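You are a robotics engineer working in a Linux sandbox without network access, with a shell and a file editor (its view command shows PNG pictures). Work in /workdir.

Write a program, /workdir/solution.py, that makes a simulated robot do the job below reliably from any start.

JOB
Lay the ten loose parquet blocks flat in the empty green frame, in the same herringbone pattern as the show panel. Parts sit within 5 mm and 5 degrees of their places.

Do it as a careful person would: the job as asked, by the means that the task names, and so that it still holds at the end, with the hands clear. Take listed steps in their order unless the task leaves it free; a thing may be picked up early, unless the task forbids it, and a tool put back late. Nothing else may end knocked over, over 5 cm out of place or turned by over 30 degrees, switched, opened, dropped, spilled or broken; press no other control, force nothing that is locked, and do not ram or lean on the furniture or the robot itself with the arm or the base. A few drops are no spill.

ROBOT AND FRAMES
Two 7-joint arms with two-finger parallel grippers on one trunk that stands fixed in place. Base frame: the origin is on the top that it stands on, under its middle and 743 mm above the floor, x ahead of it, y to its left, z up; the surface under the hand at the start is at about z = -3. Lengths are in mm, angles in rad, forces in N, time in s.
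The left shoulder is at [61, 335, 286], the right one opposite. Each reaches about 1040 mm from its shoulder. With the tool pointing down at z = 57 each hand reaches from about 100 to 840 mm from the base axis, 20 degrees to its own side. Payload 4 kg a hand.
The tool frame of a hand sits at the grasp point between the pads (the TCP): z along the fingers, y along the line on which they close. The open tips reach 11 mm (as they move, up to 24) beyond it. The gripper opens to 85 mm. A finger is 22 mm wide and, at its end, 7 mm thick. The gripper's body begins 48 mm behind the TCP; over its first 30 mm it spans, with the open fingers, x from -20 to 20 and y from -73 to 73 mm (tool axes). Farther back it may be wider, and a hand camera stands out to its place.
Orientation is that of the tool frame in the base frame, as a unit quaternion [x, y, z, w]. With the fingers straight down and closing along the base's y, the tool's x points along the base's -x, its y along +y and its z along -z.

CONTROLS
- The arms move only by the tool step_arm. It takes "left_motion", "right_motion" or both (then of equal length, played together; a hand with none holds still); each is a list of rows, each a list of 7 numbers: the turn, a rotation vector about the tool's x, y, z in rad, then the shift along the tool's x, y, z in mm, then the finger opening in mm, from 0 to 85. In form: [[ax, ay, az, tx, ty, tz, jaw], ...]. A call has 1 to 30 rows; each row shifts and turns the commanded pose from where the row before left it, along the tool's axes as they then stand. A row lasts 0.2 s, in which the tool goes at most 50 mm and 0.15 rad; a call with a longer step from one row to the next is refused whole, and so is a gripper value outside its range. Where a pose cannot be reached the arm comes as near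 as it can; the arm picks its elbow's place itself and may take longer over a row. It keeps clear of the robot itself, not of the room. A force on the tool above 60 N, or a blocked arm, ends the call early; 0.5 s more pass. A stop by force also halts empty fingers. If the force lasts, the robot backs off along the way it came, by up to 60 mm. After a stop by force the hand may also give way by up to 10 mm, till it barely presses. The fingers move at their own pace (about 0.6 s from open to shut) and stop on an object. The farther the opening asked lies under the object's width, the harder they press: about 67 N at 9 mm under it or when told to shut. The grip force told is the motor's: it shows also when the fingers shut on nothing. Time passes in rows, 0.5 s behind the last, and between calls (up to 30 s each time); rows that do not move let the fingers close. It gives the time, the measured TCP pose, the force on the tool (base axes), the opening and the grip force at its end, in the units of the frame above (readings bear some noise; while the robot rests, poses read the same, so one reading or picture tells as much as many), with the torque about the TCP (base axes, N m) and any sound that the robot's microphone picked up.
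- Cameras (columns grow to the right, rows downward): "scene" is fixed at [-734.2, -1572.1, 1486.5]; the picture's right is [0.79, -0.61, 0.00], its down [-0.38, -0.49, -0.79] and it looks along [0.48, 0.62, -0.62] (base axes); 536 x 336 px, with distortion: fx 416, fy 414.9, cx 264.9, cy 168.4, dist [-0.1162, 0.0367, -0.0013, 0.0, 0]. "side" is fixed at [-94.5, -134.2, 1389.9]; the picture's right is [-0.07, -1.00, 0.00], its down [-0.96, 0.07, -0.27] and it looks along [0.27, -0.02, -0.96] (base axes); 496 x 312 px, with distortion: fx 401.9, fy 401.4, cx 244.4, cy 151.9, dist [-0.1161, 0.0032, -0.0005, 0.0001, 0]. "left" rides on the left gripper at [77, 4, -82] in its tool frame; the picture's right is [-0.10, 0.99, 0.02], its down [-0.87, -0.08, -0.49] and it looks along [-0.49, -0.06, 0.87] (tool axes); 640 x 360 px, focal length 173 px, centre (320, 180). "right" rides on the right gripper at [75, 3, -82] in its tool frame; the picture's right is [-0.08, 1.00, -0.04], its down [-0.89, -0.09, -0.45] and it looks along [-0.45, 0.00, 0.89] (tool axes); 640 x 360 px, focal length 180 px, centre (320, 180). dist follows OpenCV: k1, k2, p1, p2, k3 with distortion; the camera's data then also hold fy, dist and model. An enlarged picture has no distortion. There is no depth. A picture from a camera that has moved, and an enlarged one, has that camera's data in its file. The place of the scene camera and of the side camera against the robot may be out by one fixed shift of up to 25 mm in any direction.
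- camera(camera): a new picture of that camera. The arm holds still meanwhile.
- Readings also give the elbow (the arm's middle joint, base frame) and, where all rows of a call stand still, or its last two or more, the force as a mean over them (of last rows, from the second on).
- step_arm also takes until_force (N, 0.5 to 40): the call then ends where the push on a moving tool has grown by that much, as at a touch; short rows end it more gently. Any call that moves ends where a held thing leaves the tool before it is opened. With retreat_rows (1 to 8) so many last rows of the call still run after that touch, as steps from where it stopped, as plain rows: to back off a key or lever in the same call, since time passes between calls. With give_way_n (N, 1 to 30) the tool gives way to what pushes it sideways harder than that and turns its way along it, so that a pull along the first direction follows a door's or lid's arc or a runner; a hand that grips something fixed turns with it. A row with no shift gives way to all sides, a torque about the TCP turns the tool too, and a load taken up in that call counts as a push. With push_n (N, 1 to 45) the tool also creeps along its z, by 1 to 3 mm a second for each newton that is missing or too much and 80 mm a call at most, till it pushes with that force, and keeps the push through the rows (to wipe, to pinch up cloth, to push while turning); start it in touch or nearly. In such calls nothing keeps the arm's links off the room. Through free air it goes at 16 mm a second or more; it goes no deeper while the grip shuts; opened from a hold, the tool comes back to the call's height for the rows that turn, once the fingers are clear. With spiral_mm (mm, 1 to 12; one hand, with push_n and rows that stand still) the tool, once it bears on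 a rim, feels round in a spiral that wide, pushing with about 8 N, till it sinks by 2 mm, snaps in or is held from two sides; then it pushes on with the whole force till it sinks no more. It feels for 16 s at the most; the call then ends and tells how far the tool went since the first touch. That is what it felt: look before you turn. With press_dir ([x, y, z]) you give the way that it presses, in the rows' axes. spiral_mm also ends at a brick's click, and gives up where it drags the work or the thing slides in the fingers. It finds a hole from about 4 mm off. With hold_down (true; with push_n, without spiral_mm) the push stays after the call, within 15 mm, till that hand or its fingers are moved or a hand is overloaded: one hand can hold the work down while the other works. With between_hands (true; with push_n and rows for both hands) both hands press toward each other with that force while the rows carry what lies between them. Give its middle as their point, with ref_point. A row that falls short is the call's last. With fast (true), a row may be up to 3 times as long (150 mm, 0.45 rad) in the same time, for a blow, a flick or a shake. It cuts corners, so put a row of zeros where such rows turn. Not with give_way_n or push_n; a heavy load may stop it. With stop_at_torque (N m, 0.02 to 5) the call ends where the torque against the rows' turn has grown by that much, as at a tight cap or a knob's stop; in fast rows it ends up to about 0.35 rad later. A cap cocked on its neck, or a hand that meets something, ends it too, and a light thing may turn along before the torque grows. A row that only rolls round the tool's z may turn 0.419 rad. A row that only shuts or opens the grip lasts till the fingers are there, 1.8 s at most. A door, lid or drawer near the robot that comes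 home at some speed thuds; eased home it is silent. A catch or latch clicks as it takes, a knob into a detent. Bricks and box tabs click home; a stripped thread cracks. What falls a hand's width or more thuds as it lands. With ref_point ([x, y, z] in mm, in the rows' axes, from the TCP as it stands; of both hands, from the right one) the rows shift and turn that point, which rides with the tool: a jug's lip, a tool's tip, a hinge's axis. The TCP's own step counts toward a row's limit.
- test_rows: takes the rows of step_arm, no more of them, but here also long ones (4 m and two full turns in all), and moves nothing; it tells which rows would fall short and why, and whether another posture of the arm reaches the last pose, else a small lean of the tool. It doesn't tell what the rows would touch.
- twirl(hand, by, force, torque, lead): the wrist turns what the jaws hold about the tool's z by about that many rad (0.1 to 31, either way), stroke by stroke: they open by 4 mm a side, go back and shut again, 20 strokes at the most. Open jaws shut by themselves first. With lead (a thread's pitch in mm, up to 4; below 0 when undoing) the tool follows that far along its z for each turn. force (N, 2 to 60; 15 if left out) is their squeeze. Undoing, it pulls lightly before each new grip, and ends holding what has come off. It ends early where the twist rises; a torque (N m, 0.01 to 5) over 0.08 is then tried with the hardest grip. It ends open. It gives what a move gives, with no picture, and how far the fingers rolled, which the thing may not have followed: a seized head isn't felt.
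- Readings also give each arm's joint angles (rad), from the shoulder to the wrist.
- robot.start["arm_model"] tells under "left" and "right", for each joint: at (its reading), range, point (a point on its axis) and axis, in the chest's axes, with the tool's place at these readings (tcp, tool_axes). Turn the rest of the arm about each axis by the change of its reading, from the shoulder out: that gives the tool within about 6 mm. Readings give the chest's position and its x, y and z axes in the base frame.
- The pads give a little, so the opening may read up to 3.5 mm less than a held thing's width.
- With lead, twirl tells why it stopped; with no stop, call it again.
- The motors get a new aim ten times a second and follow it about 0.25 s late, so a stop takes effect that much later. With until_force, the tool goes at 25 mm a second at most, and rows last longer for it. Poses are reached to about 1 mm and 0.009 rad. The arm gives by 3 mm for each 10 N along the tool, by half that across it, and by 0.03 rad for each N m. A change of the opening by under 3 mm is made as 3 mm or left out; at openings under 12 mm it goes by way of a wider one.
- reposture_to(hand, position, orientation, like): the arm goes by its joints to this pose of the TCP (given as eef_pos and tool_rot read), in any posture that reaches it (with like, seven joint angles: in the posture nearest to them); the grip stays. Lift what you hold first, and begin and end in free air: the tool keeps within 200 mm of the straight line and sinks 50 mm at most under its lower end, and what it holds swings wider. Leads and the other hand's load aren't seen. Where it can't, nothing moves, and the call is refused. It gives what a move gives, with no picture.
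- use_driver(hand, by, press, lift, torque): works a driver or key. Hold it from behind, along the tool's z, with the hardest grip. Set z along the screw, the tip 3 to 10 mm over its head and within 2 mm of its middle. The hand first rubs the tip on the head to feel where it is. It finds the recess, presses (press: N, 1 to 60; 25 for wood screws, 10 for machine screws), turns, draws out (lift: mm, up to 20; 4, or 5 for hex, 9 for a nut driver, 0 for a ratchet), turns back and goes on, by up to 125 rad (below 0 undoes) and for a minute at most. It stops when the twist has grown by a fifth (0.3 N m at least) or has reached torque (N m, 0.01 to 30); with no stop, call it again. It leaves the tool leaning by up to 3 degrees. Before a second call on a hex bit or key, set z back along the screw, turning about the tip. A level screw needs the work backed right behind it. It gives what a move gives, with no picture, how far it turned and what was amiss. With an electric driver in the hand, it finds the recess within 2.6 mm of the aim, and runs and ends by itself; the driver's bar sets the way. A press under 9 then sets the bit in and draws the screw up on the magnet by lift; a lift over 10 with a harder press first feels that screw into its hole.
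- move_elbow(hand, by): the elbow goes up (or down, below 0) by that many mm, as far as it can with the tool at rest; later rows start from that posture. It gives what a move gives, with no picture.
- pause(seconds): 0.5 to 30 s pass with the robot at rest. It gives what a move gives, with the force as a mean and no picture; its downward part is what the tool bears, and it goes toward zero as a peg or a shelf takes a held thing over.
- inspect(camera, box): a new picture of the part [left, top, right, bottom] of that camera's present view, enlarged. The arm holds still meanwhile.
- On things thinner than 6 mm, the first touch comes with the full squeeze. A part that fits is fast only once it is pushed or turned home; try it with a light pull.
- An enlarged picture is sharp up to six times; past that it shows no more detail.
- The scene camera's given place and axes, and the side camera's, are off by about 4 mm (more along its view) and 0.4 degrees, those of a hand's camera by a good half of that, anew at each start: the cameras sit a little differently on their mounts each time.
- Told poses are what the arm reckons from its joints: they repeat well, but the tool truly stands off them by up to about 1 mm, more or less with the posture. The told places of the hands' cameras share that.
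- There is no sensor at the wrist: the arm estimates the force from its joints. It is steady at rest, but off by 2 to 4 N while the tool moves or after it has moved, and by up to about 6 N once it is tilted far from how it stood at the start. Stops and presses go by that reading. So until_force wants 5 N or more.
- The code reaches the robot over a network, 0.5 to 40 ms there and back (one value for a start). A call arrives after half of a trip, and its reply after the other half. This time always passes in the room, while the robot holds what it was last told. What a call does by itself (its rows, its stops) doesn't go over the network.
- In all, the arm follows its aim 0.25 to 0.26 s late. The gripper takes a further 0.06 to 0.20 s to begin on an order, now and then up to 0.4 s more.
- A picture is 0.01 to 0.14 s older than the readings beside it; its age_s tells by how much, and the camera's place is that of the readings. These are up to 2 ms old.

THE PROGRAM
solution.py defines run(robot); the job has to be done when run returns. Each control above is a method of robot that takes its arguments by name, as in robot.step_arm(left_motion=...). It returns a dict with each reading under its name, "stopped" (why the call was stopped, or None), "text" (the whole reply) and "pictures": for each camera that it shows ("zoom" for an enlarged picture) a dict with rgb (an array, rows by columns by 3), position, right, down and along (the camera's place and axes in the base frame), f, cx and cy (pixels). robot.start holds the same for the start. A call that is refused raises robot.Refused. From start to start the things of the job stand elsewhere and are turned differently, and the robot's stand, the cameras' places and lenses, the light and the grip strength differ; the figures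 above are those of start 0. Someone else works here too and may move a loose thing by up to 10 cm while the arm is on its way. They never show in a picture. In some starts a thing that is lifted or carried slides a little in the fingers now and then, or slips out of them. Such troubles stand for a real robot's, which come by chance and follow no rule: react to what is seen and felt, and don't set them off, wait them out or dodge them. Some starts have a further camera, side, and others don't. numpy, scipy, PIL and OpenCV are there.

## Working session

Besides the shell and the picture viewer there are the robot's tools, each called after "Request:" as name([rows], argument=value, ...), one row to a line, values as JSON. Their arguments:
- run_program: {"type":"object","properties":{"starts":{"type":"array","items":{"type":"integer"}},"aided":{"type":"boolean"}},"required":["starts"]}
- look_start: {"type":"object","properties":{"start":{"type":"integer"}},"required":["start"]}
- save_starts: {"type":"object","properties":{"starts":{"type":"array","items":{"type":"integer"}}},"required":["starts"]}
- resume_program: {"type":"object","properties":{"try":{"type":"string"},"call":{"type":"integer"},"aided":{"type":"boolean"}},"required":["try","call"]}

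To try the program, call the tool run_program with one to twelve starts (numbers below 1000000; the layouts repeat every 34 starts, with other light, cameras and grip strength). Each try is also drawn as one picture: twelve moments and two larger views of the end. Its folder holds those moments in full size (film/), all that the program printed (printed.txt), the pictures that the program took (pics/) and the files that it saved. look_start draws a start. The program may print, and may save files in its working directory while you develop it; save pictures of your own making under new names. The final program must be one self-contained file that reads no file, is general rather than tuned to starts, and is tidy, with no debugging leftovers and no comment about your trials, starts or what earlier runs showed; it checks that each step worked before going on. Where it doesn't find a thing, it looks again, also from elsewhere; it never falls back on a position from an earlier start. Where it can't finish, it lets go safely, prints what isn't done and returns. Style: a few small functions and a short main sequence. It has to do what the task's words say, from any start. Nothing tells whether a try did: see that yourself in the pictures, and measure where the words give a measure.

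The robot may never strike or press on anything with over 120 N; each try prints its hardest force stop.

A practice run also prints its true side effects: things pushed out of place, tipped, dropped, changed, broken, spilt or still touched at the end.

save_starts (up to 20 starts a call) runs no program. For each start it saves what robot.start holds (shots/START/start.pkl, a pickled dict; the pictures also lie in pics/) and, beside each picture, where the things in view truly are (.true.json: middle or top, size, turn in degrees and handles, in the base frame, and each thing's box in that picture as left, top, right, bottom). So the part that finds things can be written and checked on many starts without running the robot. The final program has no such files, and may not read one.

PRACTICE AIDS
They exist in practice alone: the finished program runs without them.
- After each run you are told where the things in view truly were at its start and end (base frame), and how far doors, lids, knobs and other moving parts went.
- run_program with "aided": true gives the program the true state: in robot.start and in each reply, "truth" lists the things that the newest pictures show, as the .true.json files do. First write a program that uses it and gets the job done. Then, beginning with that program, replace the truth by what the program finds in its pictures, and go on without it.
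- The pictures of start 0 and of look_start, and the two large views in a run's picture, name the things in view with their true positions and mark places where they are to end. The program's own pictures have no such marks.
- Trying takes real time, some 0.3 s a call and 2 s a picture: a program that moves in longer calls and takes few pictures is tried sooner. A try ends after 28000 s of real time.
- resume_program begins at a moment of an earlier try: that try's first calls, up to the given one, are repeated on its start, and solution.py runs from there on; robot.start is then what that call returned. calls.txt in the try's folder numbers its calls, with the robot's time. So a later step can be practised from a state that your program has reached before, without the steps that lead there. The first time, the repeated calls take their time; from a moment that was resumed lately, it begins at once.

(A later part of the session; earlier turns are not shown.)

```bash
cd /workdir && wc -l src/* && cat src/a_head.py
```

```text
  125 src/a_head.py
  301 src/b_view.py
  150 src/c_arm.py
   27 src/z_dev.py
  603 total
"""Lay the loose parquet blocks in the green frame, in the pattern of the show panel.

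Lengths are in mm, angles in rad, poses are 4 x 4 matrices in the base frame.
"""
from dataclasses import dataclass, field
from itertools import product

import cv2
import numpy as np
from numpy.linalg import inv, norm
from scipy import ndimage
from scipy.optimize import least_squares
from scipy.sparse.csgraph import dijkstra
from scipy.spatial.transform import Rotation

# Proportions of the parquet set; its scale is measured.
PITCH, JOINT, THICKNESS = 48.0, 0.8, 22.0
COLUMNS, ROWS = 6, 4
RIM_OUTER, RIM_INNER = np.array([162.2, 114.2]), np.array([146.2, 98.2])
FLOOR_HEIGHT, RIM_HEIGHT = 12.0, 26.0
PANEL_TILT, PANEL_FACE, PANEL_FOOT = 1.085, (0.0, -42.5, 134.0), (180.0, 105.0)

RANDOM = np.random.default_rng(0)


class Setback(Exception):
    """A step did not work out."""


# ---------------------------------------------------------------- geometry

def pose(position=(0, 0, 0), rotvec=(0, 0, 0)):
    """Pose from a position and a rotation vector; both may be stacks."""
    position, rotvec = np.broadcast_arrays(np.array(position, float), np.array(rotvec, float))
    stack = position.shape[:-1]
    result = np.tile(np.eye(4), stack + (1, 1))
    result[..., :3, :3] = Rotation.from_rotvec(rotvec.reshape(-1, 3).copy()).as_matrix().reshape(stack + (3, 3))
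    result[..., :3, 3] = position
    return result


def level(x=0.0, y=0.0, z=0.0, yaw=0.0):
    """Pose that is turned about z only."""
    x, y, z, yaw = np.broadcast_arrays(x, y, z, yaw)
    return pose(np.stack([x, y, z], -1), np.stack([0 * yaw, 0 * yaw, yaw], -1))


def nudge(values):
    """Pose from six numbers: a shift and a rotation vector."""
    return pose(values[..., :3], values[..., 3:6])


def moved(poses, points):
    return points @ np.swapaxes(poses[..., :3, :3], -1, -2) + poses[..., None, :3, 3]


def rotvec_of(poses):
    return Rotation.from_matrix(poses[..., :3, :3]).as_rotvec()


def yaw_of(placed):
    return np.arctan2(placed[1, 0], placed[0, 0])


def lattice(*axes):
    return np.array(list(product(*axes)), float)


def outline(half, z, count):
    """Points round a level rectangle, so many a side, and the outward direction at each."""
    steps = (np.arange(count) + 0.5) / count * 2 - 1
    unit = np.vstack([lattice(steps, (-1, 1), [0]), lattice((-1, 1), steps, [0])])
    return unit * (half[0], half[1], 0) + (0, 0, z), np.trunc(unit)


@dataclass(eq=False)
class Box:
    pose: np.ndarray
    half: np.ndarray

    @property
    def centre(self):
        return self.pose[:3, 3]

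    def points(self, count=2):
        return moved(self.pose, lattice(*[np.linspace(-1, 1, count)] * 3) * self.half)

    def distance(self, points):
        """Signed distance of the points from the surface."""
        beyond = np.abs((points - self.centre) @ self.pose[:3, :3]) - self.half
        return norm(np.maximum(beyond, 0), axis=-1) + np.minimum(beyond.max(-1), 0)


class Rod:
    """A cylinder with round ends."""

    def __init__(self, start, end, radius):
        self.start, self.span, self.radius = np.array(start, float), np.subtract(end, start), radius

    def points(self, count=2):
        around = lattice(*[(-1, -0.4, 0.4, 1)] * 3)
        around *= self.radius / norm(around, axis=1, keepdims=True)
        return np.vstack([self.start + share * self.span + around for share in np.linspace(0, 1, count)])

    def distance(self, points):
        share = np.clip((points - self.start) @ self.span / (self.span @ self.span), 0, 1)
        return norm(points - self.start - share[..., None] * self.span, axis=-1) - self.radius


@dataclass(eq=False)
class Block(Box):
    """A block, or its place in the pattern. Its x runs along the grain."""
    cells: int
    oak: bool
    grain_known: bool = False

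    @property
    def kind(self):
        return self.cells, self.oak


def block_half(cells, scale):
    return np.array([cells * PITCH - JOINT, PITCH - JOINT, THICKNESS]) * scale / 2
```

```bash
cd /workdir && cat src/b_view.py
```

```text
# ---------------------------------------------------------------- pictures

def tip_reach(opening):
    """How far the fingertips stand beyond the TCP."""
    return np.interp(opening, (0, 25, 47, 60, 72, 85), (24, 23.5, 21, 18.5, 15.5, 11))


def finger_points(opening, side):
    """Corners of one finger with its linkage, in the tool frame."""
    gap, tip = opening / 2, tip_reach(opening)
    parts = (lattice((-12, 12), (gap - 0.5, gap + 9), (tip + 1, tip - 38)),
             lattice((-15, 15), (gap, gap + 20), [tip - 40]),
             lattice((-20, 20), (5, 73), [-52]))
    return [np.vstack(pair) * [1, side, 1] for pair in zip(parts, parts[1:])]


def camera_pose(picture):
    axes = np.transpose([picture[key] for key in ("right", "down", "along")])
    return pose(picture["position"], Rotation.from_matrix(axes).as_rotvec())


class View:
    """A picture of a hand camera, with its pixels sorted by material."""

    def __init__(self, picture, arm, table_colour=None):
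        self.arm, self.tool, self.told = arm, arm.pose, camera_pose(picture)
        self.focal, self.middle = picture["f"], np.array([picture["cx"], picture["cy"]]) - 0.5
        self.rgb = cv2.GaussianBlur(np.asarray(picture["rgb"], np.float32), (0, 0), 0.7)
        self.clear = np.ones(self.rgb.shape[:2], np.uint8)
        palm = lattice((-20, 20), (-73, 73), (-48, -75))
        for part in finger_points(arm.opening, 1) + finger_points(arm.opening, -1) + [palm]:
            self.cover(moved(self.tool, part))
        self.table_colour = self.find_table_colour() if table_colour is None else table_colour
        self.sort_pixels()

    @property
    def pose(self):
        return self.told @ self.arm.mount_error

    def project(self, points):
        local = moved(inv(self.pose), points)
        return self.middle + self.focal * local[..., :2] / np.maximum(local[..., 2:], 1.0)

    def cover(self, points):
        """Leave out the pixels within the hull of these points."""
        points = points[moved(inv(self.pose), points)[:, 2] > 10]
        if len(points):
            cv2.fillConvexPoly(self.clear, cv2.convexHull(self.project(points).round().astype(np.int32)), 0)

    def sample(self, image, points):
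        """The image's values where the points appear; zero where they are not in view."""
        column, row = np.moveaxis(self.project(points).round().astype(int), -1, 0)
        height, width = self.clear.shape
        inside = (column >= 0) & (column < width) & (row >= 0) & (row < height)
        return (image * self.clear)[row * inside, column * inside] * inside

    def find_table_colour(self):
        """The table is the bluest large surface within reach."""
        spots = lattice(range(-50, 800, 8), range(-650, 650, 8), [0])
        colours = np.stack([self.sample(self.rgb[..., k], spots) for k in range(3)], -1)
        colours = colours[colours.min(1) > 30]
        red, green, blue = np.log(colours).T
        blueness = np.where(2 * green - red - blue < 0.24, blue - red, -1)
        return np.median(colours[blueness >= np.percentile(blueness, 85) - 0.08], 0)

    def sort_pixels(self):
        red, green, blue = np.moveaxis(np.log(self.rgb / self.table_colour + 0.04), -1, 0)
        warmth, light = red - blue, (red + green + blue) / 3
        self.green = (green - red > 0.1) & (2 * green - red - blue > 0.15)
        self.table = (np.abs(warmth) < 0.14) & (light > -0.8) & ~self.green
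        self.wood = warmth > np.interp(light, (-0.45, -0.15), (0.31, 0.44))
        self.oak = self.wood & (light + 0.6 * warmth > 0.18)
        self.black = (light < -0.8) & (warmth < 0.3) & ~self.green


def visible_edges(view, walls, placed):
    """Points on the level edges that this view shows of some upright walls, and their normals in the picture.

    A wall runs round a rectangle: (half size, foot, top, 1 if it faces outward or else -1).
    """
    eye = inv(placed) @ view.pose[:, 3]
    points, normals = [], []
    for half, foot, top, facing in walls:
        upper, outward = outline(half, top, 24 if half[1] > PITCH else 12)
        lower = upper - (0, 0, top - foot)
        shown = facing * ((eye[:3] - upper) * outward).sum(1) > 0
        for edge, other in ((upper, lower), (lower, upper)):
            pixels = view.project(moved(placed, edge))
            along = view.project(moved(placed, edge + np.cross(outward, (0, 0, 1)))) - pixels
            normal = along[:, ::-1] * (1, -1) / (norm(along, axis=1, keepdims=True) + 1e-9)
            broad = np.abs(((view.project(moved(placed, other)) - pixels) * normal).sum(1)) > 5
            use = shown if edge is lower else ~shown | broad
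            use &= view.sample(1, moved(placed, edge)) > 0
            points.append(edge[use])
            normals.append(normal[use])
    return np.vstack(points), np.vstack(normals)


def nearest_edges(view, pixels, normals, reach):
    """How far along each normal the picture has its clearest edge, and a weight for it."""
    offsets = np.arange(-reach - 1, reach + 1.1, 0.5)
    sideways = np.multiply.outer((-1.5, 0, 1.5), normals[:, ::-1] * (1, -1))[:, :, None]
    spots = np.moveaxis(pixels[:, None] + offsets[:, None] * normals[:, None] + sideways, -1, 0)[::-1]
    profiles = np.stack([ndimage.map_coordinates(view.rgb[..., k], spots, order=1).mean(0) for k in range(3)], -1)
    contrast = norm(profiles[:, 2:] - profiles[:, :-2], axis=-1)
    peak = (contrast * (1 - 0.5 * (offsets[1:-1] / reach) ** 2))[:, 1:-1].argmax(1) + 1
    near = np.abs(np.arange(contrast.shape[1]) - peak[:, None]) <= 3
    strength = (contrast * near).max(1)
    crest = np.maximum(contrast - 0.7 * strength[:, None], 0) * near + 1e-9
    usable = ndimage.map_coordinates(view.clear, spots, order=0).all((0, 2))
    return crest @ offsets[1:-1] / crest.sum(1), np.clip((strength - 2) / 6, 0, 1) * usable


def fit_edges(views, walls, place, spread, reaches):
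    """Fit the numbers x, which are about 0 +- spread, so that walls at place(x, view) lie on the pictures' edges.

    Returns x and the share of the edge points that agree with it.
    """
    spread = np.array(spread, float)
    x = np.zeros(len(spread))
    for reach in reaches:
        matches = []
        for view in views:
            points, normals = visible_edges(view, walls, place(x, view))
            pixels = view.project(moved(place(x, view), points))
            offsets, weights = nearest_edges(view, pixels, normals, reach)
            matches.append((view, points, normals, pixels + offsets[:, None] * normals, weights))
        weights = np.concatenate([match[-1] for match in matches])

        def misses(x):
            return np.concatenate([((view.project(moved(place(x, view), points)) - found) * normals).sum(1)
                                   for view, points, normals, found, _ in matches])

        for _ in range(3):
            trust = weights / np.sqrt(1 + (4 * misses(x) / reach) ** 2)
            x = least_squares(lambda x: np.r_[misses(x) * trust, x / spread], x, x_scale=spread, max_nfev=3).x
    return x, ((np.abs(misses(x)) < 1) & (weights > 0.2)).sum() / max(len(weights), 1)


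def best_trial(score, centre, spread, count):
    """Maximise a score of several numbers by random trials that close in on the best ones."""
    spread = np.array(spread, float)
    trials = centre + RANDOM.uniform(-1, 1, (count, len(spread))) * spread
    step = spread * 2 * count ** (-1 / len(spread))
    for _ in range(14):
        scores = np.concatenate([score(part) for part in np.array_split(trials, len(trials) // 4000 + 1)])
        best = trials[np.argsort(-scores)[:20]]
        trials = np.repeat(best, 30, 0)
        trials += RANDOM.normal(size=trials.shape) * step * RANDOM.uniform(0.1, 1, (len(trials), 1))
        trials = np.vstack([best, np.clip(trials, centre - spread, centre + spread)])
        step *= 0.75
    return best[0], scores.max()


def ring_score(views, poses, scales):
    """How much greener the rim of a frame at these poses is than what lies beside it."""
    middle = (RIM_OUTER + RIM_INNER) / 2
    points = np.vstack([outline(middle + offset, RIM_HEIGHT - 3, 4)[0] for offset in (-4, 4, -20, 20)])
    weights = np.repeat([1, 1, -0.5, -0.5], 16) / 32
    placed = moved(poses, points * scales[:, None, None])
    return sum(view.sample(view.green, placed) @ weights for view in views)


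def find_frame(views):
    """Rough pose (on the table, x along the long side) and scale of the frame."""
    found, score = best_trial(lambda x: ring_score(views, level(*x.T[:4]), x[:, 4]),
                              (400, 0, -5, 0, 1), (300, 480, 10, np.pi / 2 + 0.1, 0.12), 60000)
    if score < 1.2:
        raise Setback("the green frame was not found")
    return level(*found[:4]), found[4]


def panel_face(foot, scale):
    """Pose of the surface of the panel's blocks."""
    return foot @ pose(np.multiply.outer(scale, PANEL_FACE), (PANEL_TILT, 0, 0))


def find_panel(views, frame):
    """Pose of the show panel's foot, and its scale. It stands near the frame and faces it."""
    inside = lattice((-120, -40, 40, 120), (-70, 0, 70), [0])

    def foot(x):
        return frame @ level(yaw=x[..., 0]) @ level(y=x[..., 1], yaw=x[..., 2])

    def score(x):
        faces = panel_face(foot(x), x[:, 3])
        wood = sum(view.sample(view.wood, moved(faces, inside)).mean(1) for view in views)
        return ring_score(views, faces @ level(z=-(FLOOR_HEIGHT + THICKNESS) * x[:, 3]), x[:, 3]) + 0.2 * wood

    found, best = best_trial(score, (np.pi / 2, 350, 0, 1), (np.pi, 160, 0.7, 0.1), 60000)
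    if best < 1.5:
        raise Setback("the show panel was not found")
    return foot(found), found[3]


def panel_boxes(foot, scale):
    face = panel_face(foot, scale)
    parts = ((foot, (0, 0, 5), (*PANEL_FOOT, 5)), (foot, (0, 45, 65), (PANEL_FOOT[0], 60, 65)),
             (face, (0, 0, -17), (*RIM_OUTER, 17)), (face, (0, 24, -41), (PANEL_FOOT[0], 149, 7)))
    return [Box(base @ pose(np.multiply(at, scale)), np.multiply(half, scale)) for base, at, half in parts]


def oak_shares(views, surface, scale):
    """For each cell of a pattern with this surface: the share of light oak in the wood seen there."""
    cells = lattice(np.arange(COLUMNS) - (COLUMNS - 1) / 2, np.arange(ROWS) - (ROWS - 1) / 2, [0])
    spots = (cells[:, None] + lattice(*[(-0.25, 0, 0.25)] * 2, [0])) * PITCH * scale
    oak = sum(view.sample(view.oak, moved(surface, spots)).sum(1) for view in views)
    wood = sum(view.sample(view.wood, moved(surface, spots)).sum(1) for view in views)
    return np.where(wood >= 5, oak / np.maximum(wood, 1), np.nan).reshape(COLUMNS, ROWS)


def read_pattern(views, face, scale):
    """The panel's pieces as (column, row, cells, oak): light ones lie along the rows, dark ones across."""
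    shares = oak_shares(views, face, scale)
    pieces = []
    for oak, joined in ((True, [[0, 1, 0]] * 3), (False, [[0] * 3, [1] * 3, [0] * 3])):
        labels, count = ndimage.label((shares > 0.5) == oak, joined)
        for cells in (np.argwhere(labels == k + 1) for k in range(count)):
            pieces.append((*cells.mean(0) - ((COLUMNS - 1) / 2, (ROWS - 1) / 2), len(cells), oak))
    if np.isnan(shares).any() or len(pieces) != 10 or max(piece[2] for piece in pieces) > 3:
        raise Setback("the pattern of the show panel could not be read")
    return pieces


# ---------------------------------------------------------------- what lies on the table

class Plan:
    """A map of the table from above, made from several views."""

    def __init__(self, views, centre, reach, step, foot, top):
        self.corner, self.step = np.subtract(centre, reach), step
        cells = np.moveaxis(np.indices([int(2 * reach / step)] * 2), 0, -1)
        self.points = np.dstack([self.corner + cells * step, np.full(cells.shape[:2], foot)])
        raised = self.points + (0, 0, top - foot)
        table, solid, oak, seen = np.zeros((4, *cells.shape[:2]))
        for view in views:
            weight = (view.pose[2, 3] / norm(self.points - view.pose[:3, 3], axis=-1) ** 2) ** 2
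            material = view.table + 2 * view.green + 3 * view.wood + view.oak
            low, high = view.sample(material, self.points), view.sample(material, raised)
            table += low == 1
            stands = (high >= 3) & (low != 1)
            solid += weight * stands
            oak += weight * (stands & (high == 4))
            seen += weight * ((high > 0) | (low == 1))
        self.table = table > 0
        self.solid, self.oak = solid > 0.55 * seen, oak > 0.5 * solid

    def inside(self, points, margin=0.0):
        """The cells within a margin of the hull of these points."""
        cells = ((points[:, :2] - self.corner) / self.step).round().astype(np.int32)
        mask = cv2.fillConvexPoly(np.zeros(self.table.shape, np.uint8), cv2.convexHull(cells[:, ::-1].copy()), 1)
        return self.depth(mask == 0) <= margin

    def depth(self, mask):
        """How far each cell lies within the mask."""
        return cv2.distanceTransform(mask.astype(np.uint8), cv2.DIST_L2, 5) * self.step

    def thick(self, mask, radius):
        """The parts of the mask that a disc of this radius fits into."""
        return self.depth(self.depth(mask) <= radius) <= radius

    def lookup(self, image, points):
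        cells = np.clip(((points[..., :2] - self.corner) / self.step).round().astype(int), 0, len(image) - 1)
        return image[cells[..., 0], cells[..., 1]]

    def blocks(self, allowed, scale):
        """The blocks that account for the patches of wood within the allowed cells."""
        labels, count = ndimage.label(self.thick(self.solid & allowed, 8))
        depth, found = self.depth(labels > 0), []
        for patch in (labels == k + 1 for k in range(count)):
            while 13 < depth[patch].max(initial=0) < 56 * scale:
                block = best_rectangle(self.points[patch], self.step, scale)
                if block is None:
                    break
                covered = patch & self.inside(block.points(), 2)
                block.oak = self.oak[covered].mean() > 0.5
                found.append(block)
                patch &= ~covered
        return found


def best_rectangle(points, step, scale):
    """The block that covers most of these map cells and fewest others, if any is well filled."""
    middle = points.mean(0)
    reach = norm(points - middle, axis=1).max() + 10
    bins = np.arange(-reach, reach, step)
    best, best_gain = None, 0
    for yaw in np.radians(np.arange(0, 180, 2)):
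        turned = level(*middle, yaw)
        counts = np.histogram2d(*moved(inv(turned), points).T[:2], [bins, bins])[0]
        for cells in (1, 2, 3):
            half = block_half(cells, scale)
            size = (2 * half[:2] / step).round().astype(int)
            fill = ndimage.gaussian_filter(ndimage.uniform_filter(counts, size, mode="constant"), 0.6)
            gain = (fill.max() - 0.55) * cells
            if fill.max() > 0.68 and gain > best_gain:
                x, y = bins[list(np.unravel_index(fill.argmax(), fill.shape))] + size % 2 * step / 2
                best, best_gain = Block(turned @ level(x, y, half[2]), half, cells, False, cells > 1), gain
    return best
```

```bash
cd /workdir && cat src/c_arm.py src/z_dev.py && ls runs && cat runs/006_start0/out.txt
```

```text
# ---------------------------------------------------------------- the arms

DOWN = np.diag([-1.0, 1.0, -1.0, 1.0])
ELBOW_SWINGS = (0.0, -0.5, 0.5)


class Arm:
    """One arm: its kinematics, its shape and its commands."""

    def __init__(self, robot, name):
        self.robot, self.name, self.reading = robot, name, robot.start
        model = robot.start["arm_model"][name]
        chest = np.array(robot.start["chest position"])
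        self.limits = np.array(model["range"]).T + [[0.05], [-0.05]]
        self.limits[0, 3] = 0.25
        self.pivots, self.axes = chest + model["point"], np.array(model["axis"])
        self.tool = pose(chest + model["tcp"], Rotation.from_matrix(np.transpose(model["tool_axes"])).as_rotvec())
        self.tool, self.pivots, self.axes = self.forward(-np.array(model["at"]))
        self.shoulder = self.pivots[1]
        self.jaw, self.mount_error, self.held = self.opening, np.eye(4), None
        self.camera = inv(self.pose) @ camera_pose(robot.start["pictures"][name])

    @property
    def pose(self):
        turn = Rotation.from_quat(self.reading[self.name + "_tool_rot"])
        return pose(self.reading[self.name + "_eef_pos"], turn.as_rotvec())

    @property
    def joints(self):
        return np.array(self.reading[self.name + "_joint angles"])

    @property
    def opening(self):
        return self.reading[self.name + "_opening"]

    def forward(self, joints):
        """Tool pose, joint pivots and joint axes for one posture or a stack of them."""
        chain, pivots, axes = pose(np.zeros(joints.shape[:-1] + (3,))), [], []
        for k, (pivot, axis) in enumerate(zip(self.pivots, self.axes)):
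            pivots.append(chain[..., :3, :3] @ pivot + chain[..., :3, 3])
            axes.append(chain[..., :3, :3] @ axis)
            chain = chain @ pose(pivot, joints[..., k, None] * axis) @ pose(-pivot)
        return chain @ self.tool, np.stack(pivots, -2), np.stack(axes, -2)

    def postures(self, tools, swing):
        """Elbow-up postures for these tool poses with the third joint at swing, and which of them exist."""
        wrists = (tools @ inv(self.tool) @ np.append(self.pivots[5], 1))[:, :3]
        heading = np.arctan2(*(wrists - self.shoulder).T[1::-1])
        joints = np.zeros((len(tools), 7))
        joints[:, 0], joints[:, 1], joints[:, 2], joints[:, 3] = heading * np.sign(self.axes[0, 2]), 0.6, swing, 1.6
        free = [0, 1, 3]
        for _ in range(9):
            _, pivots, axes = self.forward(joints)
            slopes = np.cross(axes[:, free], pivots[:, 5:6] - pivots[:, free])
            step = np.linalg.solve(slopes @ slopes.transpose(0, 2, 1) + 50 * np.eye(3),
                                   slopes @ (wrists - pivots[:, 5])[..., None])[..., 0]
            joints[:, free] += step / np.maximum(1, 2 * np.abs(step).max(1, keepdims=True))
        straight, pivots, _ = self.forward(joints)
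        turn = self.tool @ inv(straight) @ tools @ inv(self.tool)
        twist = np.arctan(turn[:, 1, 2] / (turn[:, 0, 2] + 1e-12))
        turn = level(yaw=-twist) @ turn
        joints[:, 4] = twist * np.sign(self.axes[4, 2])
        joints[:, 5] = np.arctan2(turn[:, 0, 2], turn[:, 2, 2])
        joints[:, 6] = np.arctan2(turn[:, 1, 0], turn[:, 1, 1]) * np.sign(self.axes[6, 2])
        within = ((joints > self.limits[0]) & (joints < self.limits[1])).all(1)
        return joints, within & (norm(wrists - pivots[:, 5], axis=1) < 1)

    def hand_balls(self, opening):
        """The hand as balls (x, y, z, radius) in the tool frame."""
        gap, tip = opening / 2, tip_reach(opening)
        one_side = np.vstack([lattice((-7.5, 0, 7.5), [gap + 3.5], (tip - 3.5, tip - 13, tip - 23), [4.5]),
                              [(0, gap + 10, tip - 44, 20), (0, gap / 2 + 36, -44, 25), (0, 42, -70, 30),
                               (52, 28, -158, 32)]])
        camera = (self.camera @ (0, 0, -12, 1))[:3]
        middle = [(*camera, 29), (0, 0, -75, 30), (0, 0, -112, 46), (0, 0, -165, 52), (0, 0, -215, 54),
                  (0, 0, -265, 58)]
        return np.vstack([one_side, one_side * (1, -1, 1, 1), middle])

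    def balls(self, joints, opening, held):
        """Centres and radii of balls that fill the arm, the hand and what it holds, for a stack of postures."""
        tools, pivots, _ = self.forward(joints)
        hand = self.hand_balls(opening)
        if held:
            rims = np.vstack([outline(held.half, z, 8)[0] for z in (-held.half[2], held.half[2])])
            hand = np.vstack([hand, np.c_[moved(held.pose, rims), np.zeros(len(rims))]])
        links = [pivots[:, 3] + share * (pivots[:, end] - pivots[:, 3])
                 for end, shares in ((1, (0.2, 0.4, 0.6)), (5, (0, 0.2, 0.4, 0.6, 0.8, 1))) for share in shares]
        centres = np.concatenate([moved(tools, hand[:, :3]), np.stack(links, 1)], 1)
        return centres, np.r_[hand[:, 3], np.full(len(links), 60)]

    def rods(self):
        """Upper arm, forearm and hand as they stand now."""
        tool, pivots, _ = self.forward(self.joints)
        return [Rod(pivots[1], pivots[3], 56), Rod(pivots[3], pivots[5], 56), Rod(pivots[5], tool[:3, 3], 85)]

    def base(self):
        """The column that the arm stands on, and its foot plate."""
        x, y = self.pivots[0, :2]
        return [Rod((x, y, 0), (x, y, self.shoulder[2]), 50), Box(level(x, y, 0), np.array([50, 50, 6]))]

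    def rows(self, targets, stride):
        """Rows of step_arm that take the tool through these poses in straight lines."""
        rows, here = [], self.pose
        for target in targets:
            change = inv(here) @ target
            turn, shift = rotvec_of(change), change[:3, 3]
            count = int(max(norm(shift) / stride, norm(turn) / 0.14)) + 1
            rows += [np.r_[turn / count, shift @ pose(rotvec=turn * k / count)[:3, :3] / count, self.jaw].tolist()
                     for k in range(count)]
            here = target
        return rows

    def command(self, control, **arguments):
        """Run one control and tell whether it ran to its end."""
        try:
            self.reading = control(**arguments)
        except self.robot.Refused as refusal:
            raise Setback(f"the {self.name} arm refused: {refusal}") from refusal
        if self.held and self.opening < self.jaw + 5:
            self.held = None
            raise Setback(f"a block slipped out of the {self.name} hand")
        return not self.reading["stopped"]

    def move(self, *targets, stride=35.0, **options):
        return self.command(self.robot.step_arm, **{self.name + "_motion": self.rows(targets, stride)}, **options)

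    def settle(self, target):
        """Take up the small error that a move leaves."""
        for _ in range(3):
            error = inv(self.pose) @ target
            if norm(error[:3, 3]) < 0.35 and norm(rotvec_of(error)) < 0.004:
                break
            self.move(target)

    def set_jaw(self, opening):
        self.jaw = float(opening)
        self.move(self.pose)

    def take_posture(self, joints):
        tool = self.forward(joints)[0]
        arrived = self.command(self.robot.reposture_to, hand=self.name, position=tool[:3, 3].tolist(),
                               orientation=Rotation.from_matrix(tool[:3, :3]).as_quat().tolist(),
                               like=joints.tolist())
        if not arrived:
            raise Setback(f"the {self.name} arm was stopped: {self.reading['stopped']}")

    def look(self):
        return View(self.robot.camera(camera=self.name)["pictures"][self.name], self)




import pickle, time as _time
class _Rec:
    def __init__(s, robot):
        s.r = robot; s.start = robot.start; s.Refused = robot.Refused; s.log = [('start', {}, robot.start)]
    def __getattr__(s, name):
        def call(**kw):
            try: out = getattr(s.r, name)(**kw)
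            except s.r.Refused as e:
                s.log.append((name, kw, str(e))); raise
            s.log.append((name, kw, out)); return out
        return call
_run = run
_lines = []
def run(robot):
    global print
    rec = _Rec(robot); real = print
    np.set_printoptions(precision=2, suppress=True, linewidth=200)
    def print(*a): _lines.append(f'[{len(rec.log)-1}] ' + ' '.join(str(x) for x in a))
    try: _run(rec)
    finally:
        print('cpu', round(_time.process_time()))
        for n, k, o in rec.log:
            if isinstance(o, dict):
                for p in o.get('pictures', {}).values(): p['rgb'] = cv2.imencode('.png', p['rgb'])[1]
        pickle.dump(rec.log, open('log.pkl', 'wb')); open('out.txt', 'w').write('\n'.join(_lines) + '\n')
003_start0
004_start0
005_start10
005_start12
005_start14
005_start16
005_start21
005_start24
005_start27
005_start28
005_start3
005_start33
005_start4
005_start5
006_start0
006_start1
006_start11
006_start13
006_start26
006_start7
[24] move [ 1.2 -0.4 -0.3] [-2.06 -1.93 -4.  ] [-0.2, 1.2, 0.6] 34.5
[25] fix [0.4 0.3 0.7] [ 8.12  3.75 -3.98] [-0.4, 0.8, 0.5] 35.3
[26] fix [-0.3 -0.4 -0.9] [-2.07 -1.95  6.06] [-0.4, 0.5, -0.5] 36.1
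[27] (0, 0, -10, 0) [ 0.1 -0.1  0.7] [-2.12 -3.93 -2.01] [-0.7, -0.1, 1.6] 37.2
[28] (3, 3, 0, 0) [-0.3  0.6 -0.6] [-0.06 -1.99 -2.  ] [-1.7, -0.3, 1.7] 38.1
[29] (0, 0, 0, 0.01) [0.3 0.  0.1] [ 8.14  3.69 -3.92] [-1.0, 0.0, 0.5] 38.8
[30] (-1, 0, 0, 0) [-0.4 -0.5  0.2] [-3.87  4.12  4.06] [-1.3, 0.6, 0.2] 39.5
[31] (0, 0, -3, 0) [ 0.6  0.4 -0.4] [-2.09 -1.95  4.05] [-1.6, 0.4, 0.6] 40.2
[32] False
[32] touch [-0.2  0.1 14.6] [-0.08 -2.01 -3.94] [-1.6, 1.4, 2.6] 42.5
[32] z 29.6 47.4
[33] back [-0.2  0.1 -0.7] [-0.08 -2.01 -3.94] [-1.8, 0.7, 0.6] 43.2
[44] move [-0.3  0.1  0.6] [ 1.68 -2.27 -1.98] [-0.5, 0.8, 1.2] 61.3
[45] fix [ 0.5 -0.6  0.3] [ 1.68 -2.27 -1.98] [-0.6, 0.4, 0.5] 62.1
[46] fix [-0.4  0.1 -0.9] [ 1.68 -2.27 -1.98] [-0.2, 0.0, 0.4] 62.8
[47] (0, 0, -10, 0) [-0.2  0.2  0.4] [0.59 3.95 1.98] [0.3, 0.8, 0.1] 63.9
[48] (3, 3, 0, 0) [ 0.4 -0.2  0.4] [0.59 3.95 1.98] [-2.0, 0.5, -0.9] 64.8
[49] (0, 0, 0, 0.01) [ 0.4  0.2 -0.5] [-2.91 -5.63  0.18] [-0.5, 1.9, 0.0] 65.5
[50] (-1, 0, 0, 0) [-0.7 -0.2  0.4] [-2.6  -3.66  0.18] [-1.0, 2.5, -0.1] 66.2
[51] (0, 0, -3, 0) [ 0.   0.5 -0.1] [1.21 7.9  0.2 ] [-0.6, 1.5, 0.1] 67.0
[52] False
[52] touch [ 0.3  0.7 15.3] [0.91 5.92 0.19] [0.3, 0.6, 0.5] 69.0
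[52] z 30.3 47.4
[53] back [-0.6 -0.1 -0.8] [ 3.64 -2.6   0.19] [0.0, -0.3, 1.1] 69.7
[54] cpu 3
```

```bash
cd /workdir && sed -n '/def take_posture/,$p' solution.py | sed -n '12,80p'; for s in 1 7 11; do cat runs/006_start$s/out.txt; done; ls runs/006_start0; cat runs/006_start0/calls.txt | head -60
```

```text
def run(robot):
    arms=[Arm(robot,h) for h in('left','right')];V=[]
    for a in arms: a.jaw=85.; a.move(level(z=370-a.pose[2,3])@a.pose)
    def roll(a,d): a.command(robot.step_arm,**{a.name+'_motion':[[0,0,float(d*np.sign(a.axes[6,2])/6),0,0,0,85]]*6})
    def three(a,q):
        q[6]=2.1*np.sign(a.joints[6]);a.take_posture(q);V.append(a.look())
        for i in range(2): roll(a,-q[6]);V.append(a.look())
    for a in arms: three(a,a.postures(level([340],a.shoulder[1]/2,400)@DOWN,0)[0][0])
    F,k=find_frame(V)
    def park(a): a.take_posture(np.array([.2,-.05,0,.9,0,1.9,a.joints[6]]))
    for a,o in(arms,arms[::-1]):
        park(o)
        d=F[:2,3]-a.shoulder[:2];p=a.shoulder[:2]+d*np.clip(norm(d),300,660)/norm(d)
        q=a.postures(level([p[0]],p[1],380)@DOWN,0)[0][0];q[6]=a.joints[6]
        if q[3]>.2: a.take_posture(q)
        three(a,a.postures(level([p[0]],p[1],150)@DOWN,0)[0][0])
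        a.jaw=47.
        T=level(z=50-a.pose[2,3])@a.pose;a.move(T);V.append(a.look())
        def err(t): e=inv(T)@a.pose;print(t,a.pose[:3,3]-T[:3,3],rotvec_of(e)*1000,a.reading[a.name+'_force'],a.reading['time'])
        err('move')
        for i in range(2):a.move(T);err('fix')
        for d in((0,0,-10,0),(3,3,0,0),(0,0,0,.01),(-1,0,0,0),(0,0,-3,0)):
            T=level(*d[:3])@T@level(yaw=d[3]);a.move(T,stride=4);err(d)
        T=level(z=15-T[2,3])@T;print(a.move(T,stride=1.5,until_force=6));err('touch');print('z',a.pose[2,3],a.opening)
        T=level(z=a.pose[2,3]+1.5-T[2,3])@T;a.move(T);err('back')
        a.jaw=85.;a.move(level(z=180)@T)


import pickle, time as _time
class _Rec:
    def __init__(s, robot):
        s.r = robot; s.start = robot.start; s.Refused = robot.Refused; s.log = [('start', {}, robot.start)]
    def __getattr__(s, name):
        def call(**kw):
            try: out = getattr(s.r, name)(**kw)
            except s.r.Refused as e:
                s.log.append((name, kw, str(e))); raise
            s.log.append((name, kw, out)); return out
        return call
_run = run
_lines = []
def run(robot):
    global print
    rec = _Rec(robot); real = print
    np.set_printoptions(precision=2, suppress=True, linewidth=200)
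    def print(*a): _lines.append(f'[{len(rec.log)-1}] ' + ' '.join(str(x) for x in a))
    try: _run(rec)
    finally:
        print('cpu', round(_time.process_time()))
        for n, k, o in rec.log:
            if isinstance(o, dict):
                for p in o.get('pictures', {}).values(): p['rgb'] = cv2.imencode('.png', p['rgb'])[1]
        pickle.dump(rec.log, open('log.pkl', 'wb')); open('out.txt', 'w').write('\n'.join(_lines) + '\n')
[24] move [-0.9  0.2  0.2] [-5.72 -6.27 -2.  ] [-0.5, -0.6, 0.2] 34.4
[25] fix [0.7 0.3 0.2] [ 4.18 -3.82 -1.98] [-0.5, -1.0, 0.3] 35.1
[26] fix [0.4 0.3 0.2] [-0.17  3.99 -2.01] [-0.6, -1.1, 0.3] 35.9
[27] (0, 0, -10, 0) [-0.3 -0.6  0.2] [-0.17  3.99 -2.01] [-0.4, -0.9, 0.9] 37.0
[28] (3, 3, 0, 0) [ 0.5  0.2 -0.1] [ 2.16 -3.89  6.01] [-0.3, -0.9, 0.2] 37.9
[29] (0, 0, 0, 0.01) [ 0.2 -0.3 -0.1] [-8.09  1.69 -6.03] [-0.4, -1.6, 0.4] 38.6
[30] (-1, 0, 0, 0) [-0.7  0.1 -0.1] [3.88 2.19 4.  ] [-0.3, -1.2, 0.6] 39.3
[31] (0, 0, -3, 0) [ 0.1 -0.2  0. ] [-1.72 -8.05  4.  ] [-0.6, -1.1, 1.2] 40.0
[32] False
[32] touch [-0.4 -0.4 16.7] [-1.87 -4.05  1.99] [-0.3, -0.8, 1.7] 41.9
[32] z 31.7 47.2
[33] back [ 0.7  0.1 -0.3] [ 3.82  4.17 -4.  ] [-0.5, -0.6, 1.0] 42.6
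[44] move [-0.1 -0.8  0. ] [2.14 1.85 0.01] [0.7, 0.9, 2.5] 62.0
[45] fix [ 0.2  0.2 -0.2] [-0.  0.  0.] [-0.5, 0.7, 1.3] 62.7
[46] fix [ 0.2  0.3 -0.1] [-0.  0.  0.] [-0.7, 0.7, 1.2] 63.4
[47] (0, 0, -10, 0) [ 0.4 -0.2  0.5] [-0.  0.  0.] [-1.1, 0.4, 1.5] 64.5
[48] (3, 3, 0, 0) [-0.5 -0.1 -0.3] [-0.  0.  0.] [0.0, 0.4, -0.3] 65.4
[49] (0, 0, 0, 0.01) [ 0.3 -0.7 -0.6] [ 1.37 -8.14 -1.89] [0.3, 2.0, 0.2] 66.1
[50] (-1, 0, 0, 0) [0.2 0.7 0.7] [0.14 1.98 0.12] [-0.2, 0.5, 0.9] 66.8
[51] (0, 0, -3, 0) [-0.1  0.   0.1] [ 0.14  1.98 -1.87] [-0.1, 0.8, 2.0] 67.5
[52] False
[52] touch [-0.4  0.6 16.7] [ 0.14  1.98 -1.87] [0.1, 1.2, 2.2] 69.3
[52] z 31.7 47.2
[53] back [ 0.4 -0.8 -0.2] [-0.02 -0.03  6.1 ] [-0.2, 1.8, 1.8] 70.0
[54] cpu 3
[24] move [-0.3 -0.1 -0.2] [-2.07  1.93 -0.  ] [-1.9, 0.8, 1.4] 35.0
[25] fix [-0.2 -0.1  0.1] [0. 0. 0.] [-1.6, 0.6, 1.5] 35.8
[26] fix [0.3 0.7 0.4] [0. 0. 0.] [-1.8, 0.2, 1.5] 36.6
[27] (0, 0, -10, 0) [ 0.1  0.  -0.4] [ 6.22 -5.78 -1.99] [0.1, 0.1, 0.1] 37.7
[28] (3, 3, 0, 0) [ 0.7 -0.2  0.6] [0. 0. 0.] [-1.1, -0.5, 0.7] 38.6
[29] (0, 0, 0, 0.01) [-0.4  0.5 -0.5] [-0.03 -0.    4.06] [-0.9, -0.5, 1.0] 39.4
[30] (-1, 0, 0, 0) [-0.2 -0.2  0.2] [-0.02 -0.    2.06] [-0.7, -0.7, 0.3] 40.1
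[31] (0, 0, -3, 0) [-0.1 -0.3  0.4] [-0.01  0.   -6.  ] [-0.9, -0.7, 0.2] 40.9
[32] False
[32] touch [ 0.1 -0.3 17.6] [-0.01  0.   -6.  ] [-0.3, -0.5, 0.3] 42.7
[32] z 32.6 47.2
[33] back [-0.3  0.  -0.4] [-0.02 -0.    2.06] [0.3, -0.8, 0.0] 43.4
[44] move [-0.3 -0.3 -0.9] [-2.17 -3.91 -5.99] [0.5, -1.2, 0.0] 63.2
[45] fix [0.  0.  0.5] [2.09 1.91 2.  ] [0.2, -1.4, 0.4] 64.0
[46] fix [ 0.2 -0.1  0.4] [-4.19 -3.81  1.99] [0.9, -1.0, -0.9] 64.7
[47] (0, 0, -10, 0) [0.3 0.2 0.1] [ 3.99 -0.19  2.01] [-0.4, -1.4, -0.3] 65.9
[48] (3, 3, 0, 0) [-0.5 -0.1  0. ] [4.08 1.81 2.  ] [0.1, -1.6, -0.7] 66.6
[49] (0, 0, 0, 0.01) [-0.5 -0.2  0.1] [-7.78  4.41 -8.02] [0.0, -1.0, 0.0] 67.3
[50] (-1, 0, 0, 0) [ 0.8  0.  -0.3] [-2.22 -3.88 -0.01] [-0.6, -1.6, -0.9] 68.1
[51] (0, 0, -3, 0) [-0.2  0.2  0.3] [ 3.97 -0.2  -0.01] [1.1, -1.0, 0.4] 68.8
[52] False
[52] touch [-0.4  0.8 18.2] [-2.12 -1.88 -0.02] [0.3, -1.1, 0.2] 70.6
[52] z 33.2 47.2
[53] back [-0.1 -0.6 -0.4] [ 6.18  3.69 -0.01] [0.2, -1.0, -0.3] 71.3
[54] cpu 3
[24] move [-0.5  1.  -0.2] [-5.43 -4.74 -1.99] [-1.2, -1.1, -0.8] 32.6
[25] fix [-0.1 -0.4  0.2] [ 1.99  0.25 -1.98] [-1.2, -0.8, -1.4] 33.4
[26] fix [-0.2 -0.3  0.1] [ 1.99  0.25 -1.98] [-1.2, -0.8, -1.4] 34.1
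[27] (0, 0, -10, 0) [ 0.6 -0.1 -0.1] [ 1.73  2.23 -1.98] [-0.4, -1.0, -2.4] 35.2
[28] (3, 3, 0, 0) [-0.5 -0.1 -0.2] [-3.72 -2.49  3.96] [-0.3, -1.1, -2.6] 35.9
[29] (0, 0, 0, 0.01) [ 1.   0.6 -0.4] [-3.75 -2.46  2.15] [-0.5, -0.8, -1.3] 36.6
[30] (-1, 0, 0, 0) [ 0.1 -0.6  0.7] [3.45 4.48 2.15] [-0.3, -0.3, -1.7] 37.3
[31] (0, 0, -3, 0) [-0.8  0.4 -0.9] [-3.73 -2.47 -6.04] [-0.2, -0.9, -1.3] 38.0
[32] False
[32] touch [-0.4 -0.5 13.5] [-3.49 -4.45 -6.03] [-0.5, -0.2, -1.0] 40.4
[32] z 28.5 47.2
[33] back [ 0.   0.7 -0.1] [3.69 2.5  2.16] [-1.3, -0.5, -1.3] 41.0
[44] move [-0.5  0.2 -0.1] [-0.51  2.78 -9.99] [-0.5, 2.0, 1.6] 58.6
[45] fix [-0.5  0.1  0.1] [-2.14  3.93 -0.  ] [-1.0, 1.3, 1.2] 59.3
[46] fix [ 0.3 -0.2  0.4] [-0.14 -7.2   4.43] [-1.1, 1.9, 1.7] 60.0
[47] (0, 0, -10, 0) [-0.2  0.1 -0.4] [ 3.93  2.14 -0.  ] [0.6, 2.2, 2.0] 61.1
[48] (3, 3, 0, 0) [ 0.  -0.3  0. ] [ 1.64 -1.14 -0.  ] [-1.1, 1.3, 1.0] 62.0
[49] (0, 0, 0, 0.01) [ 0.7  0.6 -0.1] [-5.39  6.24 -2.79] [-0.6, 0.7, 1.2] 62.8
[50] (-1, 0, 0, 0) [ 0.3  0.1 -0.2] [-3.45 -4.9  -2.79] [-0.5, 1.5, -0.3] 63.5
[51] (0, 0, -3, 0) [-0.7 -0.4  0.4] [ 1.65 -1.14  7.2 ] [-0.3, 1.8, 0.4] 64.2
[52] False
[52] touch [-0.4  0.1 13.8] [1.16 1.65 7.2 ] [0.2, -0.6, 1.1] 66.5
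[52] z 28.8 47.2
[53] back [ 0.1 -0.6 -0.3] [ 1.15  1.64 -2.79] [-0.2, -0.1, 1.5] 67.2
[54] cpu 3
calls.txt
film
film.png
log.pkl
out.txt
pics
printed.txt
solution.py
1 1.2 s step_arm
2 2.6 s step_arm
3 4.7 s reposture_to
4 4.7 s camera
5 7.4 s step_arm
6 7.4 s camera
7 10.2 s step_arm
8 10.2 s camera
9 14.4 s reposture_to
10 14.4 s camera
11 17.1 s step_arm
12 17.1 s camera
13 19.8 s step_arm
14 19.8 s camera
15 23.6 s reposture_to
16 26.1 s reposture_to
17 28.7 s reposture_to
18 28.7 s camera
19 30.8 s step_arm
20 30.8 s camera
21 33.4 s step_arm
22 33.4 s camera
23 34.5 s step_arm
24 34.5 s camera
25 35.3 s step_arm
26 36.1 s step_arm
27 37.2 s step_arm
28 38.1 s step_arm
29 38.8 s step_arm
30 39.5 s step_arm
31 40.2 s step_arm
32 42.5 s step_arm
33 43.2 s step_arm
34 45.0 s step_arm
35 50.0 s reposture_to
36 52.5 s reposture_to
37 55.5 s reposture_to
38 55.5 s camera
39 57.6 s step_arm
40 57.6 s camera
41 60.0 s step_arm
42 60.1 s camera
43 61.3 s step_arm
44 61.3 s camera
45 62.1 s step_arm
46 62.8 s step_arm
47 63.9 s step_arm
48 64.8 s step_arm
49 65.5 s step_arm
50 66.2 s step_arm
51 67.0 s step_arm
52 69.0 s step_arm
53 69.7 s step_arm
54 71.4 s step_arm
```

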